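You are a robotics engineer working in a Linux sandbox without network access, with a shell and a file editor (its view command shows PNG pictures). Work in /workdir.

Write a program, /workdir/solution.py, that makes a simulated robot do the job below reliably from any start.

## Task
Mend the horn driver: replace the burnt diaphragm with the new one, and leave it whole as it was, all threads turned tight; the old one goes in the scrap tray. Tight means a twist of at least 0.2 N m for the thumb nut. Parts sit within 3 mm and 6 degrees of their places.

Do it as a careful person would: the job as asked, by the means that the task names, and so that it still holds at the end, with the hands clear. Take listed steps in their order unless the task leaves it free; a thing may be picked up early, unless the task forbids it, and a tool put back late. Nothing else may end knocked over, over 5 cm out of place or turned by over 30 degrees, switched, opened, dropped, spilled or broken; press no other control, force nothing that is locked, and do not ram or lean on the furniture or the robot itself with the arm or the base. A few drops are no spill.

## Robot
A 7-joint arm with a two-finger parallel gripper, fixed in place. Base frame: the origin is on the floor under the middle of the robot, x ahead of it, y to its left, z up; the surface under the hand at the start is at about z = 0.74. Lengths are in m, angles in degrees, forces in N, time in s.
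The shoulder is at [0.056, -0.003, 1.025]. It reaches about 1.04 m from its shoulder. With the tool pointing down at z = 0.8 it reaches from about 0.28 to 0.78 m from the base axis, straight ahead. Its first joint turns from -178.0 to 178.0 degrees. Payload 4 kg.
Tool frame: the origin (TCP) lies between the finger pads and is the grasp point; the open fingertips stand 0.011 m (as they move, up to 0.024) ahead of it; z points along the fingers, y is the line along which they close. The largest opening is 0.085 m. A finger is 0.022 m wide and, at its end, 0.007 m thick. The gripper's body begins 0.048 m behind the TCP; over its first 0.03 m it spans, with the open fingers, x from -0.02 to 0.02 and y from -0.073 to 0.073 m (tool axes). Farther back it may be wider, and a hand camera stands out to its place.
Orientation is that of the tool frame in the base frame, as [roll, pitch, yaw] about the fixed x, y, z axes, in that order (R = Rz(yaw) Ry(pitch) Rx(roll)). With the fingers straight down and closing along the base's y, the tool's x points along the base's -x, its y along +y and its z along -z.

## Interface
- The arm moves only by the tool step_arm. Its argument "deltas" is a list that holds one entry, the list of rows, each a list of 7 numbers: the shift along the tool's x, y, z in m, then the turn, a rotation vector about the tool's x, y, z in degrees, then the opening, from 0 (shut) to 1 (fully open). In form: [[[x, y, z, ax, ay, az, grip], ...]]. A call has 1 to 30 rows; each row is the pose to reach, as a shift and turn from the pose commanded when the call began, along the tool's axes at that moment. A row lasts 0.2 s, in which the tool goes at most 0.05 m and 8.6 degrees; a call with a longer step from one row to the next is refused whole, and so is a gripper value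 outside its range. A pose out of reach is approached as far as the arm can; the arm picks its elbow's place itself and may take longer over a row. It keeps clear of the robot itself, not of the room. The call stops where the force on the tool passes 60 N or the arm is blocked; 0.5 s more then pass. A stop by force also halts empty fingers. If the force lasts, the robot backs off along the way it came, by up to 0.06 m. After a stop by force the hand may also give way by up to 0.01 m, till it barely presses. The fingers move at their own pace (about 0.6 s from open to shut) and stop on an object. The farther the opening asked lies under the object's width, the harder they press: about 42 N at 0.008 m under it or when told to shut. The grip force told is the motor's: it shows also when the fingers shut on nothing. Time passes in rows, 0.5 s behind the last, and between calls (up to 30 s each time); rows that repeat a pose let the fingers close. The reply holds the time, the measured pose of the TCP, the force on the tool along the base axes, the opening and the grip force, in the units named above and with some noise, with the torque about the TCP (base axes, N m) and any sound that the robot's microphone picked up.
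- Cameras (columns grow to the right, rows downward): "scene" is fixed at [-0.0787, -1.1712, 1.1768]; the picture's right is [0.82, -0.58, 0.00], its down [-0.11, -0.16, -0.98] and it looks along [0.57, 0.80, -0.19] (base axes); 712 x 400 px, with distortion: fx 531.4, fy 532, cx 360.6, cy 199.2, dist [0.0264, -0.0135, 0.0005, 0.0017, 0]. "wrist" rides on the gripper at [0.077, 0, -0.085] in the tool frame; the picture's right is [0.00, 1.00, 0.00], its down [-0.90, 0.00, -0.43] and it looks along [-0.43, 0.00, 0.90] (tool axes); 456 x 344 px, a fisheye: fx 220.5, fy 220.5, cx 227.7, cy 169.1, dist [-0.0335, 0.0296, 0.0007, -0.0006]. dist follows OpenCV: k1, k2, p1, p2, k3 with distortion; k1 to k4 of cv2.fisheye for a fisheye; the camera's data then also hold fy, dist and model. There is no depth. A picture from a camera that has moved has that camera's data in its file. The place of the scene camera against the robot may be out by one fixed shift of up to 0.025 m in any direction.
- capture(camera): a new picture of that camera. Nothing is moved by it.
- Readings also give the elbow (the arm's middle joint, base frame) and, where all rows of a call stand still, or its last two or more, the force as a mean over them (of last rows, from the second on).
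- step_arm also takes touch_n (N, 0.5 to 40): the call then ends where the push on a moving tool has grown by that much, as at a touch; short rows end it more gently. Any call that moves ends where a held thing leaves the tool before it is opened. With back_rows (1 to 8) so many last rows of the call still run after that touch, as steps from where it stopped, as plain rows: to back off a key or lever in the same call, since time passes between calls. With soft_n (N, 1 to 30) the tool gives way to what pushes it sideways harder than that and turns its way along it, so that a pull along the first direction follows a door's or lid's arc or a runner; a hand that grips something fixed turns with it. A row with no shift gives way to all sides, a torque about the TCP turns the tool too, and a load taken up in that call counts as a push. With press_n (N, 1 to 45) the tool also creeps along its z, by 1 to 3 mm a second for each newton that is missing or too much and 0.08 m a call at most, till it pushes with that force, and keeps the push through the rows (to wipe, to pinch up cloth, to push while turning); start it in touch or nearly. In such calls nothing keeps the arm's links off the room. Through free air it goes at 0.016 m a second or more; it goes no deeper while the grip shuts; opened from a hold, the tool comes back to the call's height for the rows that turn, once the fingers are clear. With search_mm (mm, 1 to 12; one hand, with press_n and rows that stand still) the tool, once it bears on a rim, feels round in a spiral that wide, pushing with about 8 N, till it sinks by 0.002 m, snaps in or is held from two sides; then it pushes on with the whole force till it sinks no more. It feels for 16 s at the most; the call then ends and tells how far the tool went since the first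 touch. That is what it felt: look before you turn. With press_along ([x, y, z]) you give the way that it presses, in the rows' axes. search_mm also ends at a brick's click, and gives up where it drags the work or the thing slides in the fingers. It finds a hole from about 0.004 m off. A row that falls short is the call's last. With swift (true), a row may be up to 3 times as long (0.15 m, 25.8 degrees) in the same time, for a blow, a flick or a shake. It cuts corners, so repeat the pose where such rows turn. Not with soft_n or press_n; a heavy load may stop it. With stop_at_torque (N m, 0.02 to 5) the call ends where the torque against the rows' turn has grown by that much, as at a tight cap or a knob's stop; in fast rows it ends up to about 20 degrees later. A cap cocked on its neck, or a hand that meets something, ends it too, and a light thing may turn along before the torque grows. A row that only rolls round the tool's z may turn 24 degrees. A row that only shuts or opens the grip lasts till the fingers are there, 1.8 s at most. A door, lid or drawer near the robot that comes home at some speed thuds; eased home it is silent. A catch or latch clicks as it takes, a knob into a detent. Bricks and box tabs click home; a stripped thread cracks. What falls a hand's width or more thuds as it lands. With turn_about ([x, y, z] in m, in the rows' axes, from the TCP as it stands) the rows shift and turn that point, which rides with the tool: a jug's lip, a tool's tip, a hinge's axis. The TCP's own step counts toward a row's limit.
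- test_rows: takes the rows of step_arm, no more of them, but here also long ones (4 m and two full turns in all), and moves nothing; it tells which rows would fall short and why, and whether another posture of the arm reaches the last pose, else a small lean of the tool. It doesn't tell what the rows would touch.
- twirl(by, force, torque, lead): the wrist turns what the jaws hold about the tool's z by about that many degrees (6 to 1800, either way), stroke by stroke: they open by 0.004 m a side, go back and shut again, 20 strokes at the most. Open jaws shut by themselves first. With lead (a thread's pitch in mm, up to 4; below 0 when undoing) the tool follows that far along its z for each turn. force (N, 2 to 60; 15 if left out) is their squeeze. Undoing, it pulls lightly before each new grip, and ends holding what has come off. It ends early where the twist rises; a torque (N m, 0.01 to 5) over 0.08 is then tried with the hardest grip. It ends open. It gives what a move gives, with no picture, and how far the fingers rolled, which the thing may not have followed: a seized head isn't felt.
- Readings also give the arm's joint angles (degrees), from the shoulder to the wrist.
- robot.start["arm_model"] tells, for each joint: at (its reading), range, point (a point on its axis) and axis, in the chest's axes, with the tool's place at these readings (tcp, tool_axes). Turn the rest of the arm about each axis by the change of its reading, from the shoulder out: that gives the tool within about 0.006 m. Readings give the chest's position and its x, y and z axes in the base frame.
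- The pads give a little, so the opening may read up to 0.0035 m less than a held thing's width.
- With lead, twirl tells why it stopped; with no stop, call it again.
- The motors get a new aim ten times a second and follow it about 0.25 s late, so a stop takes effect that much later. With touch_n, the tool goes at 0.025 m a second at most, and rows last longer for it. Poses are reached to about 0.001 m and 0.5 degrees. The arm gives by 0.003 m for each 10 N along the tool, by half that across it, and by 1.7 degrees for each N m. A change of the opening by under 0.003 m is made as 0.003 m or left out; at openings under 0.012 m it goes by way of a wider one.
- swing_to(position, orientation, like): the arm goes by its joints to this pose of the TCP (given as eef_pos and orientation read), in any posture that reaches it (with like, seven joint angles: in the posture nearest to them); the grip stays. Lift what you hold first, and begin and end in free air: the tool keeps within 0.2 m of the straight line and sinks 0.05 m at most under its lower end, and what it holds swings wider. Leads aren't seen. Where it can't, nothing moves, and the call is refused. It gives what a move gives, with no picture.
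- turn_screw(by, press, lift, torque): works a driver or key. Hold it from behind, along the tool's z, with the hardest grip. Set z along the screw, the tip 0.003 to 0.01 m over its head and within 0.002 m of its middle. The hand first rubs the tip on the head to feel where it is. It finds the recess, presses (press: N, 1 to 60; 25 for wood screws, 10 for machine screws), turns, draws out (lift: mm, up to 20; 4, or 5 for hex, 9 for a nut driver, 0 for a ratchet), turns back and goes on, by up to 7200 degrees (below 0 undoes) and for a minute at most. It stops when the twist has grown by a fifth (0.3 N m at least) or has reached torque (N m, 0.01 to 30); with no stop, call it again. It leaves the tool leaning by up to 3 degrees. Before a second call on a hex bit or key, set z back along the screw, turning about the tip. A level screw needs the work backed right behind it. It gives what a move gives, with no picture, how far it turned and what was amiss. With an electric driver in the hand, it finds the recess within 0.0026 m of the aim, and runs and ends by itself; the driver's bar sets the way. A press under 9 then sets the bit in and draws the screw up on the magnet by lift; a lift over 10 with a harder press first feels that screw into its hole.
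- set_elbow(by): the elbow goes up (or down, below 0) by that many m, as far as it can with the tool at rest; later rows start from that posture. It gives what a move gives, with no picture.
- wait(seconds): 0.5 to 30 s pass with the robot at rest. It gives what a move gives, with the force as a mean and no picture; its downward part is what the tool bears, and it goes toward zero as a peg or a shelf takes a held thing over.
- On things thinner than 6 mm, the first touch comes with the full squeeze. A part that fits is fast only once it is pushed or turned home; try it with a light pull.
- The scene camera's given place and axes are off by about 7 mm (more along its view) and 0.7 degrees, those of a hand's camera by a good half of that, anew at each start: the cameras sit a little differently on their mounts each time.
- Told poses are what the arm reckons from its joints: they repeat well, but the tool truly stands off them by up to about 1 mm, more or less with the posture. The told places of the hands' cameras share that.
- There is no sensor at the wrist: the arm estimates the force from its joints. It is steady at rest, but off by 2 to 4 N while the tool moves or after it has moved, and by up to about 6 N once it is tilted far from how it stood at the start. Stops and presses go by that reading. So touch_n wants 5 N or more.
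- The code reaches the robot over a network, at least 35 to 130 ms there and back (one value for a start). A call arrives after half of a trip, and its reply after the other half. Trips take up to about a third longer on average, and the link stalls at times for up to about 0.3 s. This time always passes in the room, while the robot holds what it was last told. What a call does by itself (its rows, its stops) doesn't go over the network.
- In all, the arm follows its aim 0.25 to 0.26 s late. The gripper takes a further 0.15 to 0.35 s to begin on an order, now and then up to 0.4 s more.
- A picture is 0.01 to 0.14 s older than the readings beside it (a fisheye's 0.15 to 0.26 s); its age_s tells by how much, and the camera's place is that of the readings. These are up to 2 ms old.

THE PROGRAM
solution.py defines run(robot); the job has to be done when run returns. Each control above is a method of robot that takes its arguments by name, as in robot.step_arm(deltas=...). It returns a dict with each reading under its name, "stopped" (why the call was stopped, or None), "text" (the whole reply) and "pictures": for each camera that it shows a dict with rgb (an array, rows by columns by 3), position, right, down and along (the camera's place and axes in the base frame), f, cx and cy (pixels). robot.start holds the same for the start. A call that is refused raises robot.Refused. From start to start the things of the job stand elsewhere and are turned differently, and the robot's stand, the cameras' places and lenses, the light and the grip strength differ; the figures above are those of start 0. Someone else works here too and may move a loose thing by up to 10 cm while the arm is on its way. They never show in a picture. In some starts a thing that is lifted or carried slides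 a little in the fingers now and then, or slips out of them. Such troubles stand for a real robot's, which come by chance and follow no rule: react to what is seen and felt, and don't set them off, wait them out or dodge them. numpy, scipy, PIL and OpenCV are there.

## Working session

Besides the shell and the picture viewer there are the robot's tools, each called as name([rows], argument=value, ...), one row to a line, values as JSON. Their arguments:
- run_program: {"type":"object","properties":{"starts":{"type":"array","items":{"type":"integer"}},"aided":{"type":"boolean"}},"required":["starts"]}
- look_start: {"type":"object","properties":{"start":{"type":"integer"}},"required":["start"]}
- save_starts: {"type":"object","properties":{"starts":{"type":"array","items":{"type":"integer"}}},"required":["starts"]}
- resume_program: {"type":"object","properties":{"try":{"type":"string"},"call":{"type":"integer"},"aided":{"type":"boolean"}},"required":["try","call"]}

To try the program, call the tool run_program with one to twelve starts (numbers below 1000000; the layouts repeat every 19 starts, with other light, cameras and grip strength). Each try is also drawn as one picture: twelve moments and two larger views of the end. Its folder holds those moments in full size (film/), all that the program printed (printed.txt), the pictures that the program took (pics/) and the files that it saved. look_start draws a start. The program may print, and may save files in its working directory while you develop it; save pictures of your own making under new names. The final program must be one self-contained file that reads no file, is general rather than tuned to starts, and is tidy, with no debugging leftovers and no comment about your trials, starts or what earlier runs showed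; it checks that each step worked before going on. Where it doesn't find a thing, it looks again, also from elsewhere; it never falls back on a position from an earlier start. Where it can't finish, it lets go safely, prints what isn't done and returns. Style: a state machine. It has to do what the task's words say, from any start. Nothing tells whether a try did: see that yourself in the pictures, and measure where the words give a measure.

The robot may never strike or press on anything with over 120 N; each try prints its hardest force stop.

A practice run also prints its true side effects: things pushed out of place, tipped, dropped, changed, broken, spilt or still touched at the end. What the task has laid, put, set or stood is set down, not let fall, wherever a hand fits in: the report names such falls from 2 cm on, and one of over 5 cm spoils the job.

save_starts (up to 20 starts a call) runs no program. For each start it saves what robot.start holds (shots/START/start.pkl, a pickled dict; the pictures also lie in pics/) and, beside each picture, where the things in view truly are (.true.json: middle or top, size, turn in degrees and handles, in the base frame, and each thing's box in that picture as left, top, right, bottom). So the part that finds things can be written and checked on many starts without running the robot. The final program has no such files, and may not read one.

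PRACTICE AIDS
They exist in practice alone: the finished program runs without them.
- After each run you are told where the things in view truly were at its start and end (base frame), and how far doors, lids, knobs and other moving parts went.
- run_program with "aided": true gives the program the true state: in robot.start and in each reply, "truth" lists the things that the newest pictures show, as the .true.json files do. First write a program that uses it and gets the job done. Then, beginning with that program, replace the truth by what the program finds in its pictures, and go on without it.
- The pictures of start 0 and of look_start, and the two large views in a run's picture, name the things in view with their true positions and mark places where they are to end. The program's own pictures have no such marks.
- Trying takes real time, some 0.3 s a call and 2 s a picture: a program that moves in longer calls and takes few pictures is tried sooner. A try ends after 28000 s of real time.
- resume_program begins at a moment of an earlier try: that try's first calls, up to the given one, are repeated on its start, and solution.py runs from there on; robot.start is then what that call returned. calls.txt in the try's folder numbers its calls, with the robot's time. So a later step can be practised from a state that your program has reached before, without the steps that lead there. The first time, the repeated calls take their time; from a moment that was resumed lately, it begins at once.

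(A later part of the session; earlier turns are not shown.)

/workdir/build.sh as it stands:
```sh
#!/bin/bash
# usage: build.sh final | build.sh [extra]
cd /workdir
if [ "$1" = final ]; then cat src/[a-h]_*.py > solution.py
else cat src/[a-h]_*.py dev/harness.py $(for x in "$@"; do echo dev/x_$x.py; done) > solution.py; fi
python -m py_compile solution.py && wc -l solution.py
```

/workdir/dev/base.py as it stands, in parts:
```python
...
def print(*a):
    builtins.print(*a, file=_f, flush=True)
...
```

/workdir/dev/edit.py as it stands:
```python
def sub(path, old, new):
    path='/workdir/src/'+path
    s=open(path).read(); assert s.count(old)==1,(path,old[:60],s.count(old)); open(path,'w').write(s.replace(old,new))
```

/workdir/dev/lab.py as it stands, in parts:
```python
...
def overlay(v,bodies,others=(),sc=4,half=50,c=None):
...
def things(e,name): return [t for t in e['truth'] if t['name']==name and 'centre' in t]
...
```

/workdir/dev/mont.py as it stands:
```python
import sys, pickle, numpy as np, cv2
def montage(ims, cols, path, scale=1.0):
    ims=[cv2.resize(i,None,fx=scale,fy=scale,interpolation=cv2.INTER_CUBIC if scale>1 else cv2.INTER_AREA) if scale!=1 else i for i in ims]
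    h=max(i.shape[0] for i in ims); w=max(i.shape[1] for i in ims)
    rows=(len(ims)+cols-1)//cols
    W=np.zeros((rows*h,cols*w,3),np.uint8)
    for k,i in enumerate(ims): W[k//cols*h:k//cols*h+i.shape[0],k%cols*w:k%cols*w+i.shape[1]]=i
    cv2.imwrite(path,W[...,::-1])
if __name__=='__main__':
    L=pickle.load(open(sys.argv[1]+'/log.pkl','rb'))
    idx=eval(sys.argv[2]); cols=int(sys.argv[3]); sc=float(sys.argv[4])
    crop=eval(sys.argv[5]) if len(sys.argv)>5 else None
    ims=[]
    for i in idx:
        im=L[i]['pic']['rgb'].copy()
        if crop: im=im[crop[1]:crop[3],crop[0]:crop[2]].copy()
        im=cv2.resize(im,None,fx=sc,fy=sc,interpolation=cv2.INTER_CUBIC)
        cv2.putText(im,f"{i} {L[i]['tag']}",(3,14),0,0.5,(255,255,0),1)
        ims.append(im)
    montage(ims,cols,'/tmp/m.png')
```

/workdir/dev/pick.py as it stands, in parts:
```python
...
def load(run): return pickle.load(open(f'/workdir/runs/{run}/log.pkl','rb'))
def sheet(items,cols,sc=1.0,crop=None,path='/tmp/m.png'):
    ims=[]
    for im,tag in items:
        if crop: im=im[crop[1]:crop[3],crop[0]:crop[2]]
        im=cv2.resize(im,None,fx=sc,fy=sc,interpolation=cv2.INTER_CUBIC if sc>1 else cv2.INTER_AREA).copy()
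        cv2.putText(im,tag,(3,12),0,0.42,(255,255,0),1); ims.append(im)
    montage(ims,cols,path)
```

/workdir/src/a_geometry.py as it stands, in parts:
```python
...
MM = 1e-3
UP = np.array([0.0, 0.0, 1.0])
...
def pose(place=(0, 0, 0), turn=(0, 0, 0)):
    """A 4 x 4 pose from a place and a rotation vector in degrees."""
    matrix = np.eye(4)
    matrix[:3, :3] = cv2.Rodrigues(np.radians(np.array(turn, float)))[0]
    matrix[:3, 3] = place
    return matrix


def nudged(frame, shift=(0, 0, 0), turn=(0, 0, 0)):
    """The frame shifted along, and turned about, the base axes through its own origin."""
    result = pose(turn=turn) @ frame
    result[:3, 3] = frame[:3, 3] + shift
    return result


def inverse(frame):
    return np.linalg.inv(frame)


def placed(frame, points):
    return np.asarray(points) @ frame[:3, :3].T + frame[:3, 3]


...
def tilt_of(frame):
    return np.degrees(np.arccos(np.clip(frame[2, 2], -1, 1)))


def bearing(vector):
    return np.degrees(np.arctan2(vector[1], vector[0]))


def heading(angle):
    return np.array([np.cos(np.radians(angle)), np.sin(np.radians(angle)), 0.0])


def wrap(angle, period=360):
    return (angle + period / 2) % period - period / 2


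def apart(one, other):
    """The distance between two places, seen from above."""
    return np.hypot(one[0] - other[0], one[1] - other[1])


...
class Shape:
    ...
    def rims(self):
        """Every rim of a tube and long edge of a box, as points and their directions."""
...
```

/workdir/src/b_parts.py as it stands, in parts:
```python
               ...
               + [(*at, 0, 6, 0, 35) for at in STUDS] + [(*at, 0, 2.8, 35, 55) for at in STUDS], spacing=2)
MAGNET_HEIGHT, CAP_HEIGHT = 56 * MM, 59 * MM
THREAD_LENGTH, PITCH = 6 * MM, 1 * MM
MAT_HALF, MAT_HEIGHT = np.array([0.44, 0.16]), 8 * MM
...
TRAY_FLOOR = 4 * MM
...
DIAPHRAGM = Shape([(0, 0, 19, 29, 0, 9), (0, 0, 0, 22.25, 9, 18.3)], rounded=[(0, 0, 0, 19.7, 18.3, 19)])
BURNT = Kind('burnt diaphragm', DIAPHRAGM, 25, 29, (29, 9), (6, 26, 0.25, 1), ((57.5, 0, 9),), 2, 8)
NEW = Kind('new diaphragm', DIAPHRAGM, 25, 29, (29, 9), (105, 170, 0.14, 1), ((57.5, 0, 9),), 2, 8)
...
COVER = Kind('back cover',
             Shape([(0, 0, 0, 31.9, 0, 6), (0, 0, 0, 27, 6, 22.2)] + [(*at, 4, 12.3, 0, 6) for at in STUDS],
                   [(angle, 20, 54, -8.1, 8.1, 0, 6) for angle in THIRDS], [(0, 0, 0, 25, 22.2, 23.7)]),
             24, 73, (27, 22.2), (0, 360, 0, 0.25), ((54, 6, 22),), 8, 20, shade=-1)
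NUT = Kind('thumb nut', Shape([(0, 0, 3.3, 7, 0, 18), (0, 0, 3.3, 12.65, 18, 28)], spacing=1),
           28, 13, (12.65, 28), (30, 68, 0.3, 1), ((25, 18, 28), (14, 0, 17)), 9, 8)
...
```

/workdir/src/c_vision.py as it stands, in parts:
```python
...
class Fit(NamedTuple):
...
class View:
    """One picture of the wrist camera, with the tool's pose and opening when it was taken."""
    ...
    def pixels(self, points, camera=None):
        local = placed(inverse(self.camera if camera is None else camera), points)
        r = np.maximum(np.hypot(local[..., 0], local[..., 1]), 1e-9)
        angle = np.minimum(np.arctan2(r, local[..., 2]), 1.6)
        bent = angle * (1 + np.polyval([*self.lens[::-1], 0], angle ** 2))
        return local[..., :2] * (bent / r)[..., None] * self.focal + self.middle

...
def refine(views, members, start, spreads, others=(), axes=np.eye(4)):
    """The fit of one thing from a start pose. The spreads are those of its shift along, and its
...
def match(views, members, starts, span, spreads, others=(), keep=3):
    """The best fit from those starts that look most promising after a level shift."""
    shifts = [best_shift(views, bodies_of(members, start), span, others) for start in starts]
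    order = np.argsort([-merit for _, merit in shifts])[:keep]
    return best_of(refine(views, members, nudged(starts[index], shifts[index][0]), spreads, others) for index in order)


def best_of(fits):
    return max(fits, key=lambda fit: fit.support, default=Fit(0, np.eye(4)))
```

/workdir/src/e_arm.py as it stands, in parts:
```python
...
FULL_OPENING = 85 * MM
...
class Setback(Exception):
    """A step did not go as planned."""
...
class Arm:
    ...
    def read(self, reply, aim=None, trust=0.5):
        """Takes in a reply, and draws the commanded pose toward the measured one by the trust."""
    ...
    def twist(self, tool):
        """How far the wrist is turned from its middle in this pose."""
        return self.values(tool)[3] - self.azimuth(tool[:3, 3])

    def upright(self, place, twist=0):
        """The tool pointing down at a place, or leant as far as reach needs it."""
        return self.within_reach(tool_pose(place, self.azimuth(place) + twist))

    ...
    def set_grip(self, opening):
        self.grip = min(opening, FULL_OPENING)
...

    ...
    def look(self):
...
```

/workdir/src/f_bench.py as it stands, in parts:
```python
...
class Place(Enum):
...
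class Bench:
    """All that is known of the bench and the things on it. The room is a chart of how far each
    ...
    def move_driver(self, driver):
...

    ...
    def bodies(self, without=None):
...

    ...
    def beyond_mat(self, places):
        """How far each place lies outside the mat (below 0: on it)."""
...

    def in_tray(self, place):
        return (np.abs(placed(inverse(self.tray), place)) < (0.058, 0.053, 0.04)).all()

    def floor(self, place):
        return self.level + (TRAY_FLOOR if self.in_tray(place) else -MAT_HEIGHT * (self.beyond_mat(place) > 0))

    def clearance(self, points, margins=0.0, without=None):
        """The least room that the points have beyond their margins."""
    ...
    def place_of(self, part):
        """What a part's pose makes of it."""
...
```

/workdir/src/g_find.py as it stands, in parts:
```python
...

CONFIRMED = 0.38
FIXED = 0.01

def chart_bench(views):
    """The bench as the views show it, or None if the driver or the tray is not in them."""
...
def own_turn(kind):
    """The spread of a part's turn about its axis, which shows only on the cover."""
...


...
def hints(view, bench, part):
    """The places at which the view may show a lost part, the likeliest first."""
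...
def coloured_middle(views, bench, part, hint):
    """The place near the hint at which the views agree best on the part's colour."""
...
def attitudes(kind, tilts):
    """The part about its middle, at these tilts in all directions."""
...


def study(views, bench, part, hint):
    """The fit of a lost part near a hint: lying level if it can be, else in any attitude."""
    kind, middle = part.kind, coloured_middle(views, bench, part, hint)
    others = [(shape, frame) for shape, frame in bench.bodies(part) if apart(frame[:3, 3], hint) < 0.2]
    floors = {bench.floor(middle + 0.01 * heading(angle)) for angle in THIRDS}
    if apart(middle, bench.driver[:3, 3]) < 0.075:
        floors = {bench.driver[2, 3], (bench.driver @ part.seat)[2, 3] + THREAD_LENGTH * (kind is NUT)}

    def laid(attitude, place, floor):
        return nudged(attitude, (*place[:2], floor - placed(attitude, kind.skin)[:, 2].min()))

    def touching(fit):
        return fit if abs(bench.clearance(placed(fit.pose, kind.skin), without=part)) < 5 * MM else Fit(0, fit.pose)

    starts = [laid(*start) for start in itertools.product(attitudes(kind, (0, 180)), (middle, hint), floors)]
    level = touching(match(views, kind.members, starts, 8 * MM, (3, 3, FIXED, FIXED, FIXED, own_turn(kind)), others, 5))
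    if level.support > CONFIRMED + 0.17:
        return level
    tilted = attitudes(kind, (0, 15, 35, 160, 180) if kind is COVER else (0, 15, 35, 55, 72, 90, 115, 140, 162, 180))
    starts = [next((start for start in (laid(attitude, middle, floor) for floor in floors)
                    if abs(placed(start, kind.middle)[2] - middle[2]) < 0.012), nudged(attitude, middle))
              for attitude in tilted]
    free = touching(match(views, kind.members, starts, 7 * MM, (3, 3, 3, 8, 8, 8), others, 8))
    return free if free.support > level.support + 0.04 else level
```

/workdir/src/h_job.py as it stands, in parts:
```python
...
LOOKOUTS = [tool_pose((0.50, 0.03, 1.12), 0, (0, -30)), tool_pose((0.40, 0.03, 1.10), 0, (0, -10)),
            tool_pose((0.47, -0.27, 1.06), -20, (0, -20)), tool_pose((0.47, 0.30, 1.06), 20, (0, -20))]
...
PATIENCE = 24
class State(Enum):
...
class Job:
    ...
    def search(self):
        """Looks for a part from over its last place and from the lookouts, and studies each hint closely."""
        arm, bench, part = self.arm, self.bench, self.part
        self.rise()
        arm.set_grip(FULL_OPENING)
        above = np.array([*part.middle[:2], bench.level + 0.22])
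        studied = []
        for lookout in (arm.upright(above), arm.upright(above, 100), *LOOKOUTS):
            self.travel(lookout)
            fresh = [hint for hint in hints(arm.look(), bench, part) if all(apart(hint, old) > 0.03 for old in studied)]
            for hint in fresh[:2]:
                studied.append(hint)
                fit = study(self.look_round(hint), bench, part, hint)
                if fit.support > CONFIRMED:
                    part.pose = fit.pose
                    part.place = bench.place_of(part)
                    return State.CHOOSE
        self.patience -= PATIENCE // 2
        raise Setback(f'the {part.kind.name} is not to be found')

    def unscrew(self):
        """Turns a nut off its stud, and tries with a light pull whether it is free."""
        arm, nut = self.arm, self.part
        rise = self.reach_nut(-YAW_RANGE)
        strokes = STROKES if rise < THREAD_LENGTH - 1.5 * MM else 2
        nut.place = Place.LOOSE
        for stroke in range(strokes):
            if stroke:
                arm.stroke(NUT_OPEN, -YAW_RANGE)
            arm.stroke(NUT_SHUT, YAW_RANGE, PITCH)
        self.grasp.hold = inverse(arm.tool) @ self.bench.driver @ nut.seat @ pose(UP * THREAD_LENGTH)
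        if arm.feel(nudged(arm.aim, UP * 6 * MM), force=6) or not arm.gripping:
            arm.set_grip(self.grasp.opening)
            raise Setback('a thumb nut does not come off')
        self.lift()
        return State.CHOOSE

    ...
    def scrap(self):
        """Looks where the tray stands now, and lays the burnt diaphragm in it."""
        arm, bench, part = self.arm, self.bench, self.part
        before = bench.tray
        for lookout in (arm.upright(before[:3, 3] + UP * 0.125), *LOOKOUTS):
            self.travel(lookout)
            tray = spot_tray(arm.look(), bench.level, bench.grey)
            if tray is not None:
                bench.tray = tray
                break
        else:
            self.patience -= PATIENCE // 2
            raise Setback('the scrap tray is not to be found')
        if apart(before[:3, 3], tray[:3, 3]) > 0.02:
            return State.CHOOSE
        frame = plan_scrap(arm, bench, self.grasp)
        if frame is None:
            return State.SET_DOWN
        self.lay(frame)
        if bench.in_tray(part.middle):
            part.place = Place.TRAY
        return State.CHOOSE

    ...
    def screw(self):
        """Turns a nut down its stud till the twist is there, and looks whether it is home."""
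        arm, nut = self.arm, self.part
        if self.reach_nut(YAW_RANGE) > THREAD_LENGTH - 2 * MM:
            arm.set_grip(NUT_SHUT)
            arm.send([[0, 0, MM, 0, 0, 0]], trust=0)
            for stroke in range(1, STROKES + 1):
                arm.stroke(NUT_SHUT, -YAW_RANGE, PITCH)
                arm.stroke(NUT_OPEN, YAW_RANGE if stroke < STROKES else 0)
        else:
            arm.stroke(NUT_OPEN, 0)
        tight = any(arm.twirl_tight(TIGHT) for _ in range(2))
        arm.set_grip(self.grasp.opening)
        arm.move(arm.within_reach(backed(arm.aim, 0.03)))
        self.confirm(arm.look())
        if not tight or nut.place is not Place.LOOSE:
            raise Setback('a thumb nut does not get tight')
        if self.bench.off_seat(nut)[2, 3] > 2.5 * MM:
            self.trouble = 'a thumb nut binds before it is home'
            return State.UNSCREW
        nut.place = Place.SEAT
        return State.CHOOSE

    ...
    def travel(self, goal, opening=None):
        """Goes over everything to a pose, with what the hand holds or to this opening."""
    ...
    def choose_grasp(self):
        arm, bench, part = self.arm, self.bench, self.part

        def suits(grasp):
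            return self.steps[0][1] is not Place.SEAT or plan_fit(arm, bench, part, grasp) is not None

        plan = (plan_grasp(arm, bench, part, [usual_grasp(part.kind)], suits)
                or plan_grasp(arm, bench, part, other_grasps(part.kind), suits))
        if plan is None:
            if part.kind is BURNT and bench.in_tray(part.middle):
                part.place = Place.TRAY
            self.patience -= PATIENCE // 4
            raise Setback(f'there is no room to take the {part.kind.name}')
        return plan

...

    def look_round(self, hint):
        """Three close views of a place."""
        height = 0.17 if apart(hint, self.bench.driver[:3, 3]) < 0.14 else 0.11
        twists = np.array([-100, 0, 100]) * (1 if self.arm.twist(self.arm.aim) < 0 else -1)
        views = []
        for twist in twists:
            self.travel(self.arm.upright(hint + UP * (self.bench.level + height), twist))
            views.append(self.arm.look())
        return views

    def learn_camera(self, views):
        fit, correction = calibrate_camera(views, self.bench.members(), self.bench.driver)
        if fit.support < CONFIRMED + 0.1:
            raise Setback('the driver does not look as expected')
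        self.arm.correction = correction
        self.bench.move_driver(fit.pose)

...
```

```bash
cd /workdir; cat dev/harness.py dev/x_quick.py dev/edit.py dev/pick.py; cat runs/014_start8/out.txt | cut -c1-200 | head -80
```

```text
# ================= development harness (not part of the final program)
import pickle, time, traceback, random
_f = open('out.txt', 'w'); _T0 = time.time(); PICS = []; NOW = dict(truth=[], t=0, calls=0, tag='', reply=None)
np.set_printoptions(precision=1, suppress=True, linewidth=200)
def log(*a): print(*a, file=_f, flush=True)
def mm(x): return (np.array(x) * 1e3).round(1)
class Proxy:
    def __init__(s, robot): s.robot = robot; s.start = robot.start; s.Refused = robot.Refused
    def __getattr__(s, name):
        def call(**k):
            NOW['calls'] += 1
            try: r = getattr(s.robot, name)(**k)
            except s.Refused as e: log('    REFUSED', name, str(e)[:300]); raise
            if name == 'capture':
                NOW['truth'] = r.get('truth', [])
                if SAVE: PICS.append(dict(tag=NOW['tag'], cam=k['camera'], pic=r['pictures'][k['camera']], truth=NOW['truth'], opening=JOB.arm.opening, corr=JOB.arm.correction, mount=JOB.arm.mount, t=NOW['t'], driver=None if JOB.bench is None else JOB.bench.driver))
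            elif 'time_s' in r:
                NOW['t'] = r['time_s']; NOW['reply'] = r
                extra = {q: r[q] for q in r if q not in ('stopped', 'text', 'time_s', 'eef_pos', 'orientation', 'wrist_force', 'torque', 'opening', 'gripper_force', 'joint angles', 'elbow', "joints allow a turn about the tool's z of", 'chest position', 'chest axes', 'truth', 'pictures', 'arm_model', 'mean force') and not q.startswith('stopped in row')}
                if extra or (r['stopped'] and 'as much as was asked' not in r['stopped']): log('    >>', NOW['calls'], name, str(extra)[:400], r['stopped'], r['joint angles'])
            return r
        return call
def true_err(kind, frame):
    ts = [t for t in NOW['truth'] if t['name'] == kind.name and 'centre' in t]
    if not ts: return 'no truth'
    mid = placed(frame, kind.middle); t = min(ts, key=lambda t: np.linalg.norm(t['centre'] - mid)); c = np.array(t['centre'])
    if kind is COVER: c = c - 0.0153 * heading(t['yaw'] + 90)
    return f"err {mm(mid - c)} tilt {tilt_of(frame):.1f}/{t['tilt']}" + (f" yaw {wrap(bearing(frame[:, 0]) - t['yaw'] - 90, 120):.1f}" if kind is COVER else '')
def watch(name, tell):
    f = globals()[name]
    def g(*a, **k):
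        t0 = time.process_time(); r = f(*a, **k); dt = time.process_time() - t0
        log('   ', f'p{len(PICS) - 1}', name, tell(r, *a), f'cpu {dt:.0f}' if dt > 3 else ''); return r
    globals()[name] = g
def drv(fit):
    m = [t for t in NOW['truth'] if t['name'] == 'driver magnet' and 'centre' in t]
    return f'{fit.support:.2f} ' + (f"err {mm(fit.pose[:3, 3] - [*m[0]['centre'][:2], .804])} yaw {wrap(bearing(fit.pose[:, 0]) - m[0]['yaw'] - 90, 120):.1f}" if m else '')
watch('fit_lying', lambda r, v, b, p: f'{r.support:.2f} {true_err(p.kind, r.pose)}')
watch('fit_on_stud', lambda r, v, b, p: f'{r.support:.2f} {true_err(p.kind, r.pose)} rise {mm(r.pose[2, 3] - b.driver[2, 3] - .041)}')
watch('fit_held', lambda r, v, b, p, g, o: f'{r.support:.2f} {true_err(p.kind, r.pose)} hold {mm((inverse(v.tool) @ r.pose)[:3, 3])} open {mm(o)}')
watch('study', lambda r, v, b, p, h: f'{r.support:.2f} {true_err(p.kind, r.pose)} hint {mm(h[:2])}')
watch('fit_driver', lambda r, *a: drv(r))
watch('calibrate_camera', lambda r, *a: f'{drv(r[0])} corr {mm(r[1][:3, 3])} {turn_of(r[1])}')
watch('chart_bench', lambda b, *a: b and f"{drv(Fit(1, b.driver))} mat {mm(b.mat[:2, 3])} {bearing(b.mat[:, 0]):.0f} tray {mm(b.tray[:2, 3])} true {[(t.get('centre'), t['yaw']) for t in NOW['truth'] if t['name'] in ('grey bench mat', 'scrap tray') and 'centre' in t]}")
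def wrap_state(name):
    f = getattr(Job, name)
    def g(s):
        NOW['tag'] = name + (' ' + s.part.kind.name if s.part else ''); NOW['state'] = name
        if name != 'choose': log(f"{NOW['tag'].upper()} ({s.part.place.name if s.part else ''}) call {NOW['calls']} t {NOW['t']:.0f} real {time.time() - _T0:.0f}")
        hook(s, name)
        try: return f(s)
        except (Setback, s.robot.Refused) as e: log('  SETBACK', e, '| at', mm(s.arm.tool[:3, 3]), s.arm.values(s.arm.tool)[3:], NOW['reply']['joint angles'], s.arm.stopped[:90]); raise
    setattr(Job, name, g)
for _s in State:
    if _s is not State.DONE: wrap_state(_s.name.lower())
_touch = Job.touch_down
def touch_down(s, target, *a):
    r = _touch(s, target, *a); log('    touch', mm(r), 'lateral', mm(s.arm.tool[:2, 3] - target[:2, 3]), 'at', mm(target[:3, 3]), 'tw %.0f' % s.arm.twist(target), s.arm.values(target)[4:], NOW['reply']['joint angles']); return r
Job.touch_down = touch_down
_choose = Job.choose_grasp
def choose_grasp(s):
    t0 = time.process_time(); g, tool = _choose(s); log('    grasp w', mm(g.width), 'open', mm(g.opening), 'rest', g.rest, 'at', mm(tool[:3, 3]), 'tw %.0f' % s.arm.twist(tool), s.arm.values(tool)[4:], 'cpu %.0f' % (time.process_time() - t0)); return g, tool
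Job.choose_grasp = choose_grasp
def hook(job, name): pass
SAVE = True
def run(robot):
    global JOB, RNG
    RNG = random.Random(int(robot.start['pictures']['wrist']['rgb'].sum()))
    JOB = Job(Proxy(robot))
    try: JOB.run()
    except Exception: log(traceback.format_exc())
    finally:
        log('END', NOW['calls'], NOW['t'], round(time.time() - _T0), 'left', len(JOB.steps), JOB.trouble)
        pickle.dump(PICS, open('log.pkl', 'wb'))
def hook(job, name):
    if name == 'choose' and len(job.steps) == 16 and not NOW.get('cut'):
        NOW['cut'] = 1; b = job.bench; job.steps = [(b.stack[NEW], Place.HAND), (b.stack[NEW], Place.BENCH), (b.nuts[0], Place.BENCH), (b.nuts[0], Place.SEAT)]
def sub(path, old, new):
    path='/workdir/src/'+path
    s=open(path).read(); assert s.count(old)==1,(path,old[:60],s.count(old)); open(path,'w').write(s.replace(old,new))
import sys,pickle,cv2,numpy as np
sys.path.insert(0,'/workdir/dev')
from mont import montage
def load(run): return pickle.load(open(f'/workdir/runs/{run}/log.pkl','rb'))
def sheet(items,cols,sc=1.0,crop=None,path='/tmp/m.png'):
    ims=[]
    for im,tag in items:
        if crop: im=im[crop[1]:crop[3],crop[0]:crop[2]]
        im=cv2.resize(im,None,fx=sc,fy=sc,interpolation=cv2.INTER_CUBIC if sc>1 else cv2.INTER_AREA).copy()
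        cv2.putText(im,tag,(3,12),0,0.42,(255,255,0),1); ims.append(im)
    montage(ims,cols,path)
SURVEY () call 0 t 0 real 0
    p1 chart_bench 1.00 err [0. 5. 0.] yaw -2.0 mat [582.1 153.5] 94 tray [ 653.4 -164.8] true [([0.582, 0.146, 0.744], -87.0)] cpu 6
CALIBRATE () call 4 t 10 real 19
    p6 calibrate_camera 0.62 err [-0.2  0.   0. ] yaw -0.1 corr [ 0.3 -0.4  0.1] [-0.   0.5  0.2] 
    touch -0.6 lateral [0.2 0.1] at [499.8 239.  887.1] tw -120 [0. 0.] [39.1, 35.2, 17.2, 89.5, -11.7, 57.2, -110.1]
    p6 calibrate_camera 0.62 err [-0.2  0.  -0.6] yaw -0.1 corr [ 0.2 -0.6  0.6] [-0.   0.5  0.1] 
SEARCH NEW DIAPHRAGM (LOST) call 18 t 43 real 69
    p10 study 0.56 err [ 0.3  0.4 -0.1] tilt 0.0/0 hint [468.   0.] 
LOCATE NEW DIAPHRAGM (BENCH) call 28 t 63 real 99
    grasp w 57.5 open 71.5 rest 0 at [461.3  -5.6 768.8] tw -93 [-0. -0.] cpu 0
    p11 fit_lying 0.55 err [ 0.5  1.  -0.1] tilt 0.0/0 
TAKE NEW DIAPHRAGM (BENCH) call 30 t 66 real 102
    p12 fit_lying 0.52 err [-1.1  1.4 -0.1] tilt 0.0/0 
    p13 fit_held 0.55 err [0.3 0.4 0.4] tilt 1.6/0 hold [ 0.1 -0.1 20.6] open 57.8 
SET_DOWN NEW DIAPHRAGM (HAND) call 36 t 72 real 116
    p14 fit_held 0.57 err [0.6 1.1 0.7] tilt 0.2/2 hold [ 0.2  0.  20.5] open 57.8 
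    touch 1.1 lateral [ 0.4 -0.2] at [523.8 -39.4 767.9] tw -89 [-1.  -0.6] [10.6, 43.7, 23.0, 103.3, -24.8, 37.5, -67.6]
    p15 fit_lying 0.59 err [ 0.6  0.1 -0.1] tilt 0.0/0 
UNSCREW THUMB NUT (SEAT) call 43 t 82 real 138
    p16 fit_driver 0.62 err [-0.3 -0.3 -0.6] yaw -0.1 
    p16 fit_on_stud 0.70 err [ 0.1  0.  -0.3] tilt 0.0/0 rise 0.3 
    p17 fit_held 0.51 err [ 1.7  0.1 -0.5] tilt 0.2/0 hold [-1.2 -0.  33.6] open 24.7 
SET_DOWN THUMB NUT (HAND) call 63 t 170 real 380
    p18 fit_held 0.58 err [ 0.7 -0.3 -0.7] tilt 2.9/1 hold [-1.8 -0.1 33.4] open 24.7 
    touch 0.0 lateral [-0.3  0.3] at [631.8 284.4 780.9] tw 123 [1.  2.2] [7.2, 70.6, -53.9, 55.2, 50.0, 75.1, 99.8]
    p19 fit_lying 0.74 err [ 0.8  0.1 -0.6] tilt 0.0/0 
LOCATE THUMB NUT (BENCH) call 70 t 181 real 403
    grasp w 25.0 open 39.0 rest 0 at [630.8 285.1 780.2] tw 119 [-0.  0.] cpu 0
    p20 fit_lying 0.72 err [ 0.5  0.1 -0.6] tilt 0.0/0 
TAKE THUMB NUT (BENCH) call 72 t 182 real 406
    p21 fit_lying 0.52 err [ 0.9 -0.5 -0.6] tilt 0.0/0 
    p22 fit_held 0.54 err [ 1.1 -0.8 -0.9] tilt 2.3/0 hold [-0.9 -0.1 32.7] open 24.3 
FIT THUMB NUT (HAND) call 78 t 190 real 422
    p23 fit_held 0.56 err [ 0.8  0.6 -0.2] tilt 0.1/2 hold [-0.7 -0.1 32.6] open 24.3 
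    p23 fit_driver 0.60 err [ 0.2 -0.6 -0.6] yaw -0.2 
    touch -0.1 lateral [-0.1 -0.1] at [546.2 277.5 883. ] tw 131 [0.8 2.2] [2.3, 57.0, -60.1, 71.9, 46.0, 77.5, 101.2]
    p24 fit_driver 0.62 err [-0.2 -0.7 -0.6] yaw -0.2 
    p24 fit_on_stud 0.69 err [ 0.2 -0.5 -1.1] tilt 0.0/0 rise 5.5 
SCREW THUMB NUT (LOOSE) call 85 t 199 real 443
    p25 fit_driver 0.61 err [-0.3 -0.6 -0.6] yaw -0.1 
    p25 fit_on_stud 0.60 err [-0.  -0.3  0. ] tilt 0.0/0 rise 6.6 
    >> 106 twirl {'fingers rolled': 11.0, 'strokes': 2} the twist at the wrist rose to the torque asked for [5.5, 52.3, -50.3, 74.9, 40.1, 70.8, -38.6]
    p26 fit_driver 0.51 err [-0.3 -0.5 -0.6] yaw -0.3 
    p26 fit_on_stud 0.52 err [ 0.2 -0.3 -0.1] tilt 0.0/0 rise 0.5 
INSPECT THUMB NUT (SEAT) call 109 t 300 real 703
    p27 fit_driver 0.63 err [-0.4  0.  -0.6] yaw -0.2 
WITHDRAW THUMB NUT (SEAT) call 111 t 302 real 706
END 112 303.7 707 left 0 
```

```bash
cd /workdir; cat runs/014_start6/out.txt | cut -c1-220 | head -30; cat dev/u4.py; cat dev/lab.py | head -60; cat dev/dry2.py | head -70
```

```text
SURVEY () call 0 t 0 real 0
    p1 chart_bench 1.00 err [1. 4. 0.] yaw 0.0 mat [615.  45.] 90 tray [ 665. -273.] true [([0.615, 0.04, 0.744], -90.0)] cpu 5
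CALIBRATE () call 4 t 10 real 19
    p6 calibrate_camera 0.69 err [0.3 0.4 0. ] yaw -0.0 corr [ 0.3  0.  -2.4] [ 0.2  0.3 -0.3] 
    touch -0.7 lateral [ 0.  -0.6] at [635.3  72.4 887.1] tw -120 [0. 0.] [19.9, 45.7, 25.8, 70.6, -19.8, 68.1, -106.3]
    p6 calibrate_camera 0.69 err [ 0.3  0.4 -0.7] yaw -0.0 corr [ 0.3 -0.3 -1.7] [ 0.2  0.3 -0.4] 
SEARCH NEW DIAPHRAGM (LOST) call 18 t 42 real 69
    p11 study 0.54 err [ 1.4 -0.4 -4.1] tilt 4.2/14 hint [ 452. -112.] cpu 4
LOCATE NEW DIAPHRAGM (ASTRAY) call 30 t 66 real 108
  SETBACK there is no room to take the new diaphragm | at [ 451.7 -112.   857.3] [-115.9    0.1   -0.2] [9.2, 30.4, 36.0, 110.9, -24.7, 46.3, -75.4] 
LOCATE NEW DIAPHRAGM (ASTRAY) call 30 t 66 real 120
  SETBACK there is no room to take the new diaphragm | at [ 451.7 -112.   857.3] [-115.9    0.1   -0.2] [9.2, 30.4, 36.0, 110.9, -24.7, 46.3, -75.4] 
LOCATE NEW DIAPHRAGM (ASTRAY) call 30 t 66 real 130
  SETBACK there is no room to take the new diaphragm | at [ 451.7 -112.   857.3] [-115.9    0.1   -0.2] [9.2, 30.4, 36.0, 110.9, -24.7, 46.3, -75.4] 
LOCATE NEW DIAPHRAGM (ASTRAY) call 30 t 66 real 145
  SETBACK there is no room to take the new diaphragm | at [ 451.7 -112.   857.3] [-115.9    0.1   -0.2] [9.2, 30.4, 36.0, 110.9, -24.7, 46.3, -75.4] 
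GIVE_UP NEW DIAPHRAGM (ASTRAY) call 30 t 66 real 158
WITHDRAW NEW DIAPHRAGM (ASTRAY) call 30 t 66 real 158
END 31 98.3 178 left 4 there is no room to take the new diaphragm
from lab import *
CAL=pickle.load(open('/tmp/cal2.pkl','rb')); ims=[]
def tmid(t): return np.array(t['centre'])
for s in (19,33,37,20):
    L=load(f'013_start{s}'); M=mount_of(L); C,D,mat,tray,room,grey=CAL[s]; b=Bench(D,mat,tray,room,grey)
    i=[i for i,e in enumerate(L) if e['tag'].startswith('lost high')][0]; name=L[i]['tag'][10:]
    V=[mkview(e,M,C) for e in L[i:i+3]]
    if name=='thumb nut': part=b.nuts[0]; t=[t for t in things(L[i+2],name) if t['foot_top_z'][0]<.8][0]
    else:
        part=b.stack[GASKET]; t=things(L[i+2],name)[0]
        for p in b.parts: p.place=Place.LOST
    part.place=Place.LOST; part.pose=pose(L[i-2]['p'])
    t0=time.time(); H=hints(V[0],b,part); t1=time.time()
    print(s,t,'hints',((H[:3,:2]-tmid(t)[:2])*1e3).round().tolist(),len(H))
    for h in H[:2]:
        t1=time.time(); m=coloured_middle(V,b,part,h); f=study(V,b,part,h); print('   mid',(m-tmid(t))*1e3,'fit %.2f'%f.support,(placed(f.pose,part.kind.middle)-tmid(t))*1e3,'tilt %.0f'%tilt_of(f.pose),'t %.1f'%(time.time()-t1))
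        if h is not None and len(ims)<12 and apart(h,H[0])<1e-6: ims+=[(overlay(v,[(part.kind.shape,f.pose)],(),4,40),str(s)) for v in V]
sheet(ims,6,.8)
import sys,pickle,time,os; sys.path.insert(0,'/workdir/dev')
from pick import *
for _f in sorted(os.listdir('/workdir/src')):
    if _f[0] in 'abcdefgh' and _f.endswith('.py'): exec(compile(open('/workdir/src/'+_f).read(),_f,'exec'))
np.set_printoptions(precision=2,suppress=True,linewidth=170)
MOUNT=None
def mount_of(L):
    ms=[]
    for e in L:
        if e['cam']=='wrist':
            T=np.eye(4);T[:3,:3]=e['R'];T[:3,3]=e['p']; ms.append(inverse(T)@camera_pose(e['pic']))
    M=pose(np.median([m[:3,3] for m in ms],0)); M[:3,:3]=Rotation.from_matrix([m[:3,:3] for m in ms]).mean().as_matrix(); return M
def mkview(e,M,corr=np.eye(4)):
    v=View(e['pic'],M,corr,e['opening']); v.e=e; return v
def overlay(v,bodies,others=(),sc=4,half=50,c=None):
    _,_,px,n=visible_edges(v,bodies,others)
    if c is None: c=(px.min(0)+px.max(0))/2 if len(px) else np.array([228,172])
    o=np.clip(np.round(c).astype(int)-half,0,np.array([456,344])-2*half)
    im=cv2.resize(v.rgb[o[1]:o[1]+2*half,o[0]:o[0]+2*half],None,fx=sc,fy=sc,interpolation=cv2.INTER_CUBIC).copy()
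    for u in (px-o+.5)*sc-.5: 
        x,y=np.round(u).astype(int)
        if 0<=x<im.shape[1]-1 and 0<=y<im.shape[0]-1: im[y:y+2,x:x+2]=(255,0,255)
    return im
def things(e,name): return [t for t in e['truth'] if t['name']==name and 'centre' in t]
def true_driver(e):
    m=things(e,'driver magnet')[0]; return pose([*m['centre'][:2],0.804],UP*(m['yaw']+90))
from dry import *
t0=time.time(); G=other_grasps(NUT); print(len(G),'%.1f'%(time.time()-t0),{r:sum(g.rest==r for g in G) for r in (0,85,-85,None)})
for n,xy,tilt,dirn in eval(sys.argv[1]):
    r,j=make(n); b=j.bench; p=b.nuts[0]
    if xy[0]<.2: xy=b.driver[:2,3]+xy
    T=pose([*xy,0],tilt*heading(dirn))@pose(-NUT.middle); T[2,3]+=b.floor(np.array([*xy,.75]))-placed(T,NUT.skin)[:,2].min(); p.pose=T; p.place=b.place_of(p)
    print(n,xy,tilt,dirn,p.place); go(r,j,True,lambda:p.place is Place.BENCH)
```

```bash
cd /workdir; cat > dev/v1.py <<'E'
from lab import *
def mk(e): return View(e['pic'],e['mount'],e['corr'],e['opening'])
def bench_of(L):
    V=[mk(e) for e in L[:2]]; b=chart_bench(V); b.move_driver(next(e['driver'] for e in L if e['tag'].startswith('search'))); return b
if __name__=='__main__':
    L=load('014_start6'); print([e['tag'] for e in L]); b=bench_of(L); pickle.dump((b.driver,b.mat,b.tray,b.room,b.grey),open('/tmp/b6.pkl','wb'))
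    V=[mk(e) for e in L[-3:]]; t=things(L[-1],'new diaphragm')[0]; print(t)
    f=study(V,b,b.stack[NEW],np.array([.452,-.112,0])); print(f)
    sheet([(overlay(v,[(DIAPHRAGM,f.pose)],(),4,60),'') for v in V]+[(overlay(v,[(DIAPHRAGM,pose((9,9,9)))],(),4,60,v.pixels(f.pose[:3,3])),'') for v in V],3,1)
E
cd dev && python v1.py
```

```text
['survey', 'survey', 'calibrate', 'calibrate', 'calibrate', 'calibrate', 'calibrate', 'search new diaphragm', 'search new diaphragm', 'search new diaphragm', 'search new diaphragm', 'search new diaphragm']
{'name': 'new diaphragm', 'centre': [0.448, -0.112, 0.759], 'size': [0.058, 0.057, 0.025], 'yaw': -132.0, 'tilt': 14, 'foot_top_z': [0.737, 0.781]}
Fit(support=np.float64(0.5383145082593833), pose=array([[ 1.  , -0.  , -0.06,  0.45],
       [-0.  ,  1.  , -0.05, -0.11],
       [ 0.06,  0.05,  1.  ,  0.74],
       [ 0.  ,  0.  ,  0.  ,  1.  ]]))
```

View /tmp/m.png

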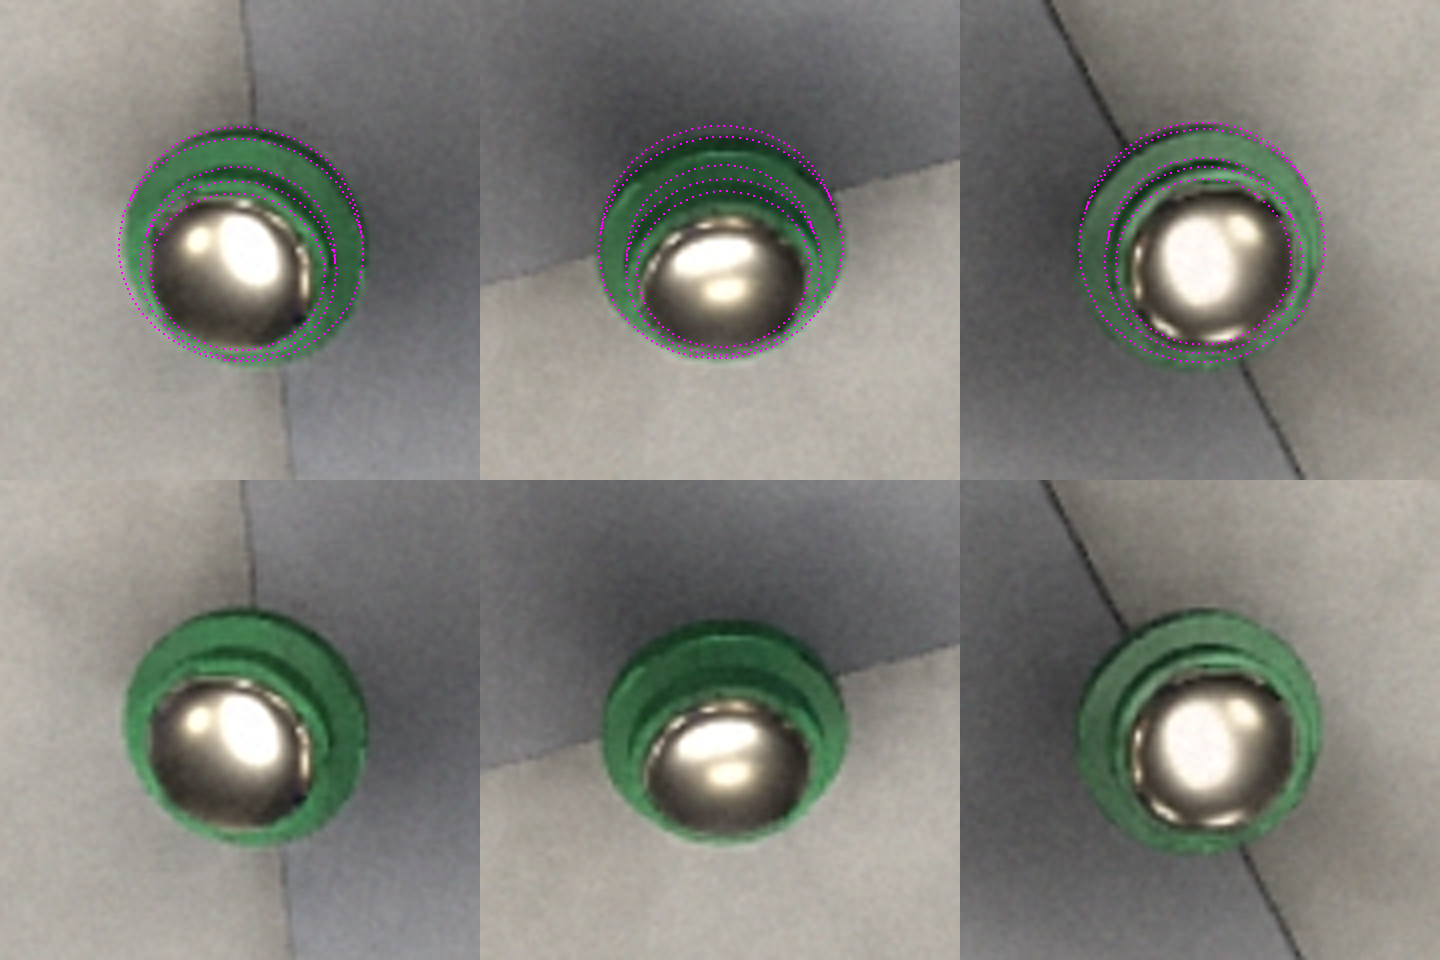

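```bash
cd /workdir; cat > dev/v2.py <<'E'
from v1 import *
L=load('014_start6'); b=Bench(*pickle.load(open('/tmp/b6.pkl','rb'))); V=[mk(e) for e in L[-3:]]; t=things(L[-1],'new diaphragm')[0]; c=np.array(t['centre'])
print(b.mat, b.beyond_mat(c))
print(coloured_middle(V,b,b.stack[NEW],np.array([.452,-.112,0])))
for d in range(0,360,30):
  for tilt in (14,):
    T=pose(c,tilt*heading(d))@pose(-NEW.middle); t0=time.time(); f=refine(V,NEW.members,T,(3,3,3,8,8,8)); print(d,'%.2f'%f.support,(placed(f.pose,NEW.middle)-c)*1e3,'%.1f'%tilt_of(f.pose),'%.0f'%bearing(f.pose[:,2]),'%.2f'%(time.time()-t0), '%.1f'%(1e3*b.clearance(placed(f.pose,NEW.skin),without=b.stack[NEW])))
E
cd dev && python v2.py
```

```text
[[ 0.   -1.    0.    0.62]
 [ 1.    0.    0.    0.05]
 [ 0.    0.    1.    0.75]
 [ 0.    0.    0.    1.  ]] 0.0070000000000002005
[ 0.45 -0.11  0.74]
0 0.52 [ 0.62 -0.66 -3.48] 14.4 -147 0.09 -3.7
30 0.43 [-0.14  0.24 -3.26] 16.4 -88 0.09 -3.9
60 0.44 [-0.08  0.33 -3.69] 21.7 -22 0.09 -6.3
90 0.44 [-0.38  0.27 -3.01] 20.0 -9 0.09 -4.9
120 0.48 [ 0.49  0.01 -2.48] 7.2 57 0.09 -4.0
150 0.57 [ 0.6   0.28 -1.67] 8.1 159 0.10 -2.5
180 0.54 [ 0.16  0.47 -2.49] 11.9 154 0.11 -3.8
210 0.62 [ 0.03  0.15 -1.74] 14.0 178 0.10 -1.2
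240 0.62 [ 0.24  0.2  -1.53] 14.9 180 0.10 -1.4
270 0.62 [ 0.32  0.24 -1.46] 15.3 -180 0.10 -1.4
300 0.63 [ 0.32  0.24 -1.43] 15.3 -180 0.08 -1.4
330 0.56 [-0.27 -0.95 -2.08] 16.2 -162 0.07 -2.5
```

```bash
cd /workdir; cat > /tmp/ed.py <<'E'
import sys; sys.path.insert(0,'/workdir/dev')
from edit import sub
s=open('/workdir/src/g_find.py').read()
i=s.index('def study(')
s=s[:i]+'''def polish(views, members, fit, spreads, others):
    """Fits again from all round a fit, whose edges may lie on the wrong ones of several rims."""
    turns = [np.zeros(3), *(10 * heading(direction) for direction in range(0, 360, 60))]
    for _ in range(3):
        former, fit = fit, best_of([fit] + [refine(views, members, nudged(fit.pose, UP * rise * MM, turn), spreads, others)
                                            for rise, turn in itertools.product((-2, 3), turns)])
        if fit.support < former.support + 0.01:
            break
    return fit


def study(views, bench, part, hint):
    """The fit of a lost part near a hint: lying level if it can be, else in any attitude."""
    kind, middle = part.kind, coloured_middle(views, bench, part, hint)
    others = [(shape, frame) for shape, frame in bench.bodies(part) if apart(frame[:3, 3], hint) < 0.2]

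    def laid(attitude, place):
        """The part over a place, resting on each of the floors that it may have there."""
        frame = nudged(attitude, place * (1, 1, 0))
        skin = placed(frame, kind.skin)
        floors = [bench.floor(skin)]
        if apart(place, bench.driver[:3, 3]) < 0.075:
            floors = [bench.driver[2, 3], (bench.driver @ part.seat)[2, 3] + THREAD_LENGTH * (kind is NUT)]
        return [nudged(frame, UP * (floor - skin[:, 2]).max()) for floor in floors]

    def touching(fit):
        gap = abs(bench.clearance(placed(fit.pose, kind.skin), without=part))
        return Fit(fit.support - 0.04 * max(gap / MM - 3, 0), fit.pose)

    starts = [start for attitude, place in itertools.product(attitudes(kind, (0, 180)), (middle, hint))
              for start in laid(attitude, place)]
    level = touching(match(views, kind.members, starts, 8 * MM, (3, 3, FIXED, FIXED, FIXED, own_turn(kind)), others, 5))
    tilted = attitudes(kind, (0, 15, 35, 160, 180) if kind is COVER else (0, 15, 35, 55, 72, 90, 115, 140, 162, 180))
    starts = [start for attitude in tilted for start in (*laid(attitude, middle), nudged(attitude, middle))]
    spreads = (3, 3, 3, 8, 8, 8)
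    free = touching(polish(views, kind.members, match(views, kind.members, starts, 7 * MM, spreads, others, 12),
                           spreads, others))
    return free if free.support > level.support + 0.04 else level
'''
s=s.replace("CONFIRMED = 0.38\n","CONFIRMED, SURE = 0.38, 0.5\n").replace("CONFIRMED + 0.1:","SURE:")
open('/workdir/src/g_find.py','w').write(s)
sub('f_bench.py','''    def in_tray(self, place):
        return (np.abs(placed(inverse(self.tray), place)) < (0.058, 0.053, 0.04)).all()

    def floor(self, place):
        return self.level + (TRAY_FLOOR if self.in_tray(place) else -MAT_HEIGHT * (self.beyond_mat(place) > 0))
''','''    def in_tray(self, places):
        return (np.abs(placed(inverse(self.tray), places)[..., :2]) < (0.058, 0.053)).all(-1)

    def floor(self, places):
        return self.level + np.where(self.in_tray(places), TRAY_FLOOR, -MAT_HEIGHT * (self.beyond_mat(places) > 0))
''')
sub('b_parts.py','56 * MM, 59 * MM','56 * MM, 58.4 * MM')
sub('h_job.py','''        """Looks for a part from over its last place and from the lookouts, and studies each hint closely."""
        arm, bench, part = self.arm, self.bench, self.part
        self.rise()
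        arm.set_grip(FULL_OPENING)
        above = np.array([*part.middle[:2], bench.level + 0.22])
        studied = []
        for lookout in (arm.upright(above), arm.upright(above, 100), *LOOKOUTS):
            self.travel(lookout)
            fresh = [hint for hint in hints(arm.look(), bench, part) if all(apart(hint, old) > 0.03 for old in studied)]
            for hint in fresh[:2]:
                studied.append(hint)
                fit = study(self.look_round(hint), bench, part, hint)
                if fit.support > CONFIRMED:
                    part.pose = fit.pose
                    part.place = bench.place_of(part)
                    return State.CHOOSE
        self.patience -= PATIENCE // 2
        raise Setback(f'the {part.kind.name} is not to be found')
''','''        """Looks for a part till it is sure of it, or has looked everywhere."""
        part = self.part
        self.rise()
        self.arm.set_grip(FULL_OPENING)
        best = Fit(0, part.pose)
        for fit in self.sightings():
            best = best_of([best, fit])
            if best.support > SURE:
                break
        if best.support < CONFIRMED:
            self.patience -= PATIENCE // 2
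            raise Setback(f'the {part.kind.name} is not to be found')
        part.pose = best.pose
        part.place = self.bench.place_of(part)
        return State.CHOOSE
''')
sub('h_job.py','''    def look_round(self, hint):
        """Three close views of a place."""
        height = 0.17 if apart(hint, self.bench.driver[:3, 3]) < 0.14 else 0.11
        twists = np.array([-100, 0, 100]) * (1 if self.arm.twist(self.arm.aim) < 0 else -1)
        views = []
''','''    def sightings(self):
        """Close studies of all that looks like the part, from over its last place and from the lookouts."""
        arm, bench, part = self.arm, self.bench, self.part
        above = np.array([*part.middle[:2], bench.level + 0.22])
        studied = []
        for lookout in (arm.upright(above), arm.upright(above, 100), *LOOKOUTS):
            self.travel(lookout)
            fresh = [hint for hint in hints(arm.look(), bench, part) if all(apart(hint, old) > 0.03 for old in studied)]
            for hint in fresh[:2]:
                studied.append(hint)
                yield study(self.look_round(hint), bench, part, hint)

    def look_round(self, hint):
        """Three close views of a place, other ones each time."""
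        height = 0.17 if apart(hint, self.bench.driver[:3, 3]) < 0.14 else 0.11
        twists = np.array([-100, 0, 100]) * (1 if self.arm.twist(self.arm.aim) < 0 else -1) + wrap(37 * self.patience, 80)
        views = []
''')
sub('h_job.py','''            if part.kind is BURNT and bench.in_tray(part.middle):
                part.place = Place.TRAY
''','''            part.place = Place.TRAY if part.kind is BURNT and bench.lies_in_tray(part) else Place.LOST
''')
sub('h_job.py','''        if bench.in_tray(part.middle):
            part.place = Place.TRAY
''','''        if bench.lies_in_tray(part):
            part.place = Place.TRAY
''')
sub('f_bench.py','''    def floor(self, places):''','''    def lies_in_tray(self, part):
        return self.in_tray(part.middle) and part.middle[2] < self.level + 0.03

    def floor(self, places):''')
sub('h_job.py',"rise < THREAD_LENGTH - 1.5 * MM else 2","rise < THREAD_LENGTH / 2 else 2")
sub('h_job.py',"> THREAD_LENGTH - 2 * MM:","> THREAD_LENGTH / 2:")
sub('h_job.py',"if fit.support < CONFIRMED + 0.1:","if fit.support < SURE:")
E
python /tmp/ed.py; cat > dev/v3.py <<'E'
from v1 import *
for run in sys.argv[1:]:
    L=load(run); b=bench_of(L)
    S=[i for i,e in enumerate(L) if e['tag'].startswith('search')]; ends=[i for i in S if i+1 not in S]
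    for i in ends:
        name=L[i]['tag'][7:]; part=next(p for p in b.parts if p.kind.name==name); V=[mk(e) for e in L[i-2:i+1]]
        t=things(L[i],name)[0]; c=np.array(t['centre'])
        for off in ((.004,0,0),(-.004,.006,0)):
            t0=time.time(); f=study(V,b,part,c*(1,1,0)+off); print(run,name,'%.2f'%f.support,(placed(f.pose,part.kind.middle)-c)*1e3,'%.1f/%s'%(tilt_of(f.pose),t['tilt']),'%.0fs'%(time.time()-t0))
E
cd dev && python v3.py 014_start6 014_start4 014_start8 014_start14; python u4.py
```

```text
014_start6 new diaphragm 0.63 [ 0.58  0.3  -1.15] 15.4/14 9s
014_start6 new diaphragm 0.63 [ 0.55  0.31 -1.15] 15.6/14 8s
014_start4 new diaphragm 0.62 [0.71 0.59 0.1 ] 0.0/0 8s
014_start4 new diaphragm 0.62 [0.7  0.59 0.1 ] 0.0/0 8s
014_start4 new diaphragm 0.61 [0.08 0.06 0.1 ] 0.0/0 8s
014_start4 new diaphragm 0.61 [0.08 0.06 0.1 ] 0.0/0 8s
014_start8 new diaphragm 0.56 [ 0.3  0.4 -0.1] 0.0/0 9s
014_start8 new diaphragm 0.56 [ 0.3  0.4 -0.1] 0.0/0 9s
014_start14 new diaphragm 0.66 [ 0.33  0.28 -0.4 ] 0.0/0 7s
014_start14 new diaphragm 0.66 [ 0.33  0.28 -0.4 ] 0.0/0 8s
19 {'name': 'thumb nut', 'centre': [0.528, -0.31, 0.762], 'size': [0.026, 0.025, 0.028], 'yaw': 150.0, 'tilt': 180, 'foot_top_z': [0.748, 0.776]} hints [[4.0, 0.0], [50.0, 538.0], [288.0, 468.0]] 15
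   mid [ 1.  0. -6.] fit 0.63 [-0.09  0.73  0.  ] tilt 180 t 6.7
   mid [ 53. 544.   2.] fit 0.60 [ 48.79 549.4    4.  ] tilt 148 t 3.1
33 {'name': 'thumb nut', 'centre': [0.606, -0.059, 0.759], 'size': [0.026, 0.025, 0.028], 'yaw': 131.0, 'tilt': 71, 'foot_top_z': [0.739, 0.779]} hints [[12.0, 1.0], [108.0, 169.0], [218.0, 243.0]] 14
   mid [ 3.  1. -3.] fit 0.75 [-0.51  0.43 -0.34] tilt 71 t 8.5
   mid [ 96. 127. 101.] fit 0.70 [ 96.28 133.57  92.56] tilt 27 t 8.3
37 {'name': 'thumb nut', 'centre': [0.561, 0.25, 0.762], 'size': [0.026, 0.025, 0.028], 'yaw': -23.0, 'tilt': 180, 'foot_top_z': [0.748, 0.776]} hints [[1.0, 4.0], [85.0, -56.0], [9.0, -152.0]] 9
   mid [ 4.  1. -6.] fit 0.66 [-0.54 -0.37  0.  ] tilt 180 t 8.0
   mid [ 73. -41.  94.] fit 0.57 [ 71.28 -43.96  96.75] tilt 8 t 9.7
20 {'name': 'cork gasket', 'centre': [0.513, -0.278, 0.752], 'size': [0.058, 0.057, 0.008], 'yaw': 114.0, 'tilt': 0, 'foot_top_z': [0.748, 0.756]} hints [[1.0, -2.0], [61.0, 330.0], [63.0, 258.0]] 8
   mid [ 1. -2. -8.] fit 0.79 [0.   0.06 0.  ] tilt 0 t 6.7
   mid [ 61. 336.  -4.] fit 0.05 [ 72.89 334.63  25.65] tilt 55 t 2.6
```

```bash
cd /workdir; ./build.sh
```

```text
1781 solution.py
```

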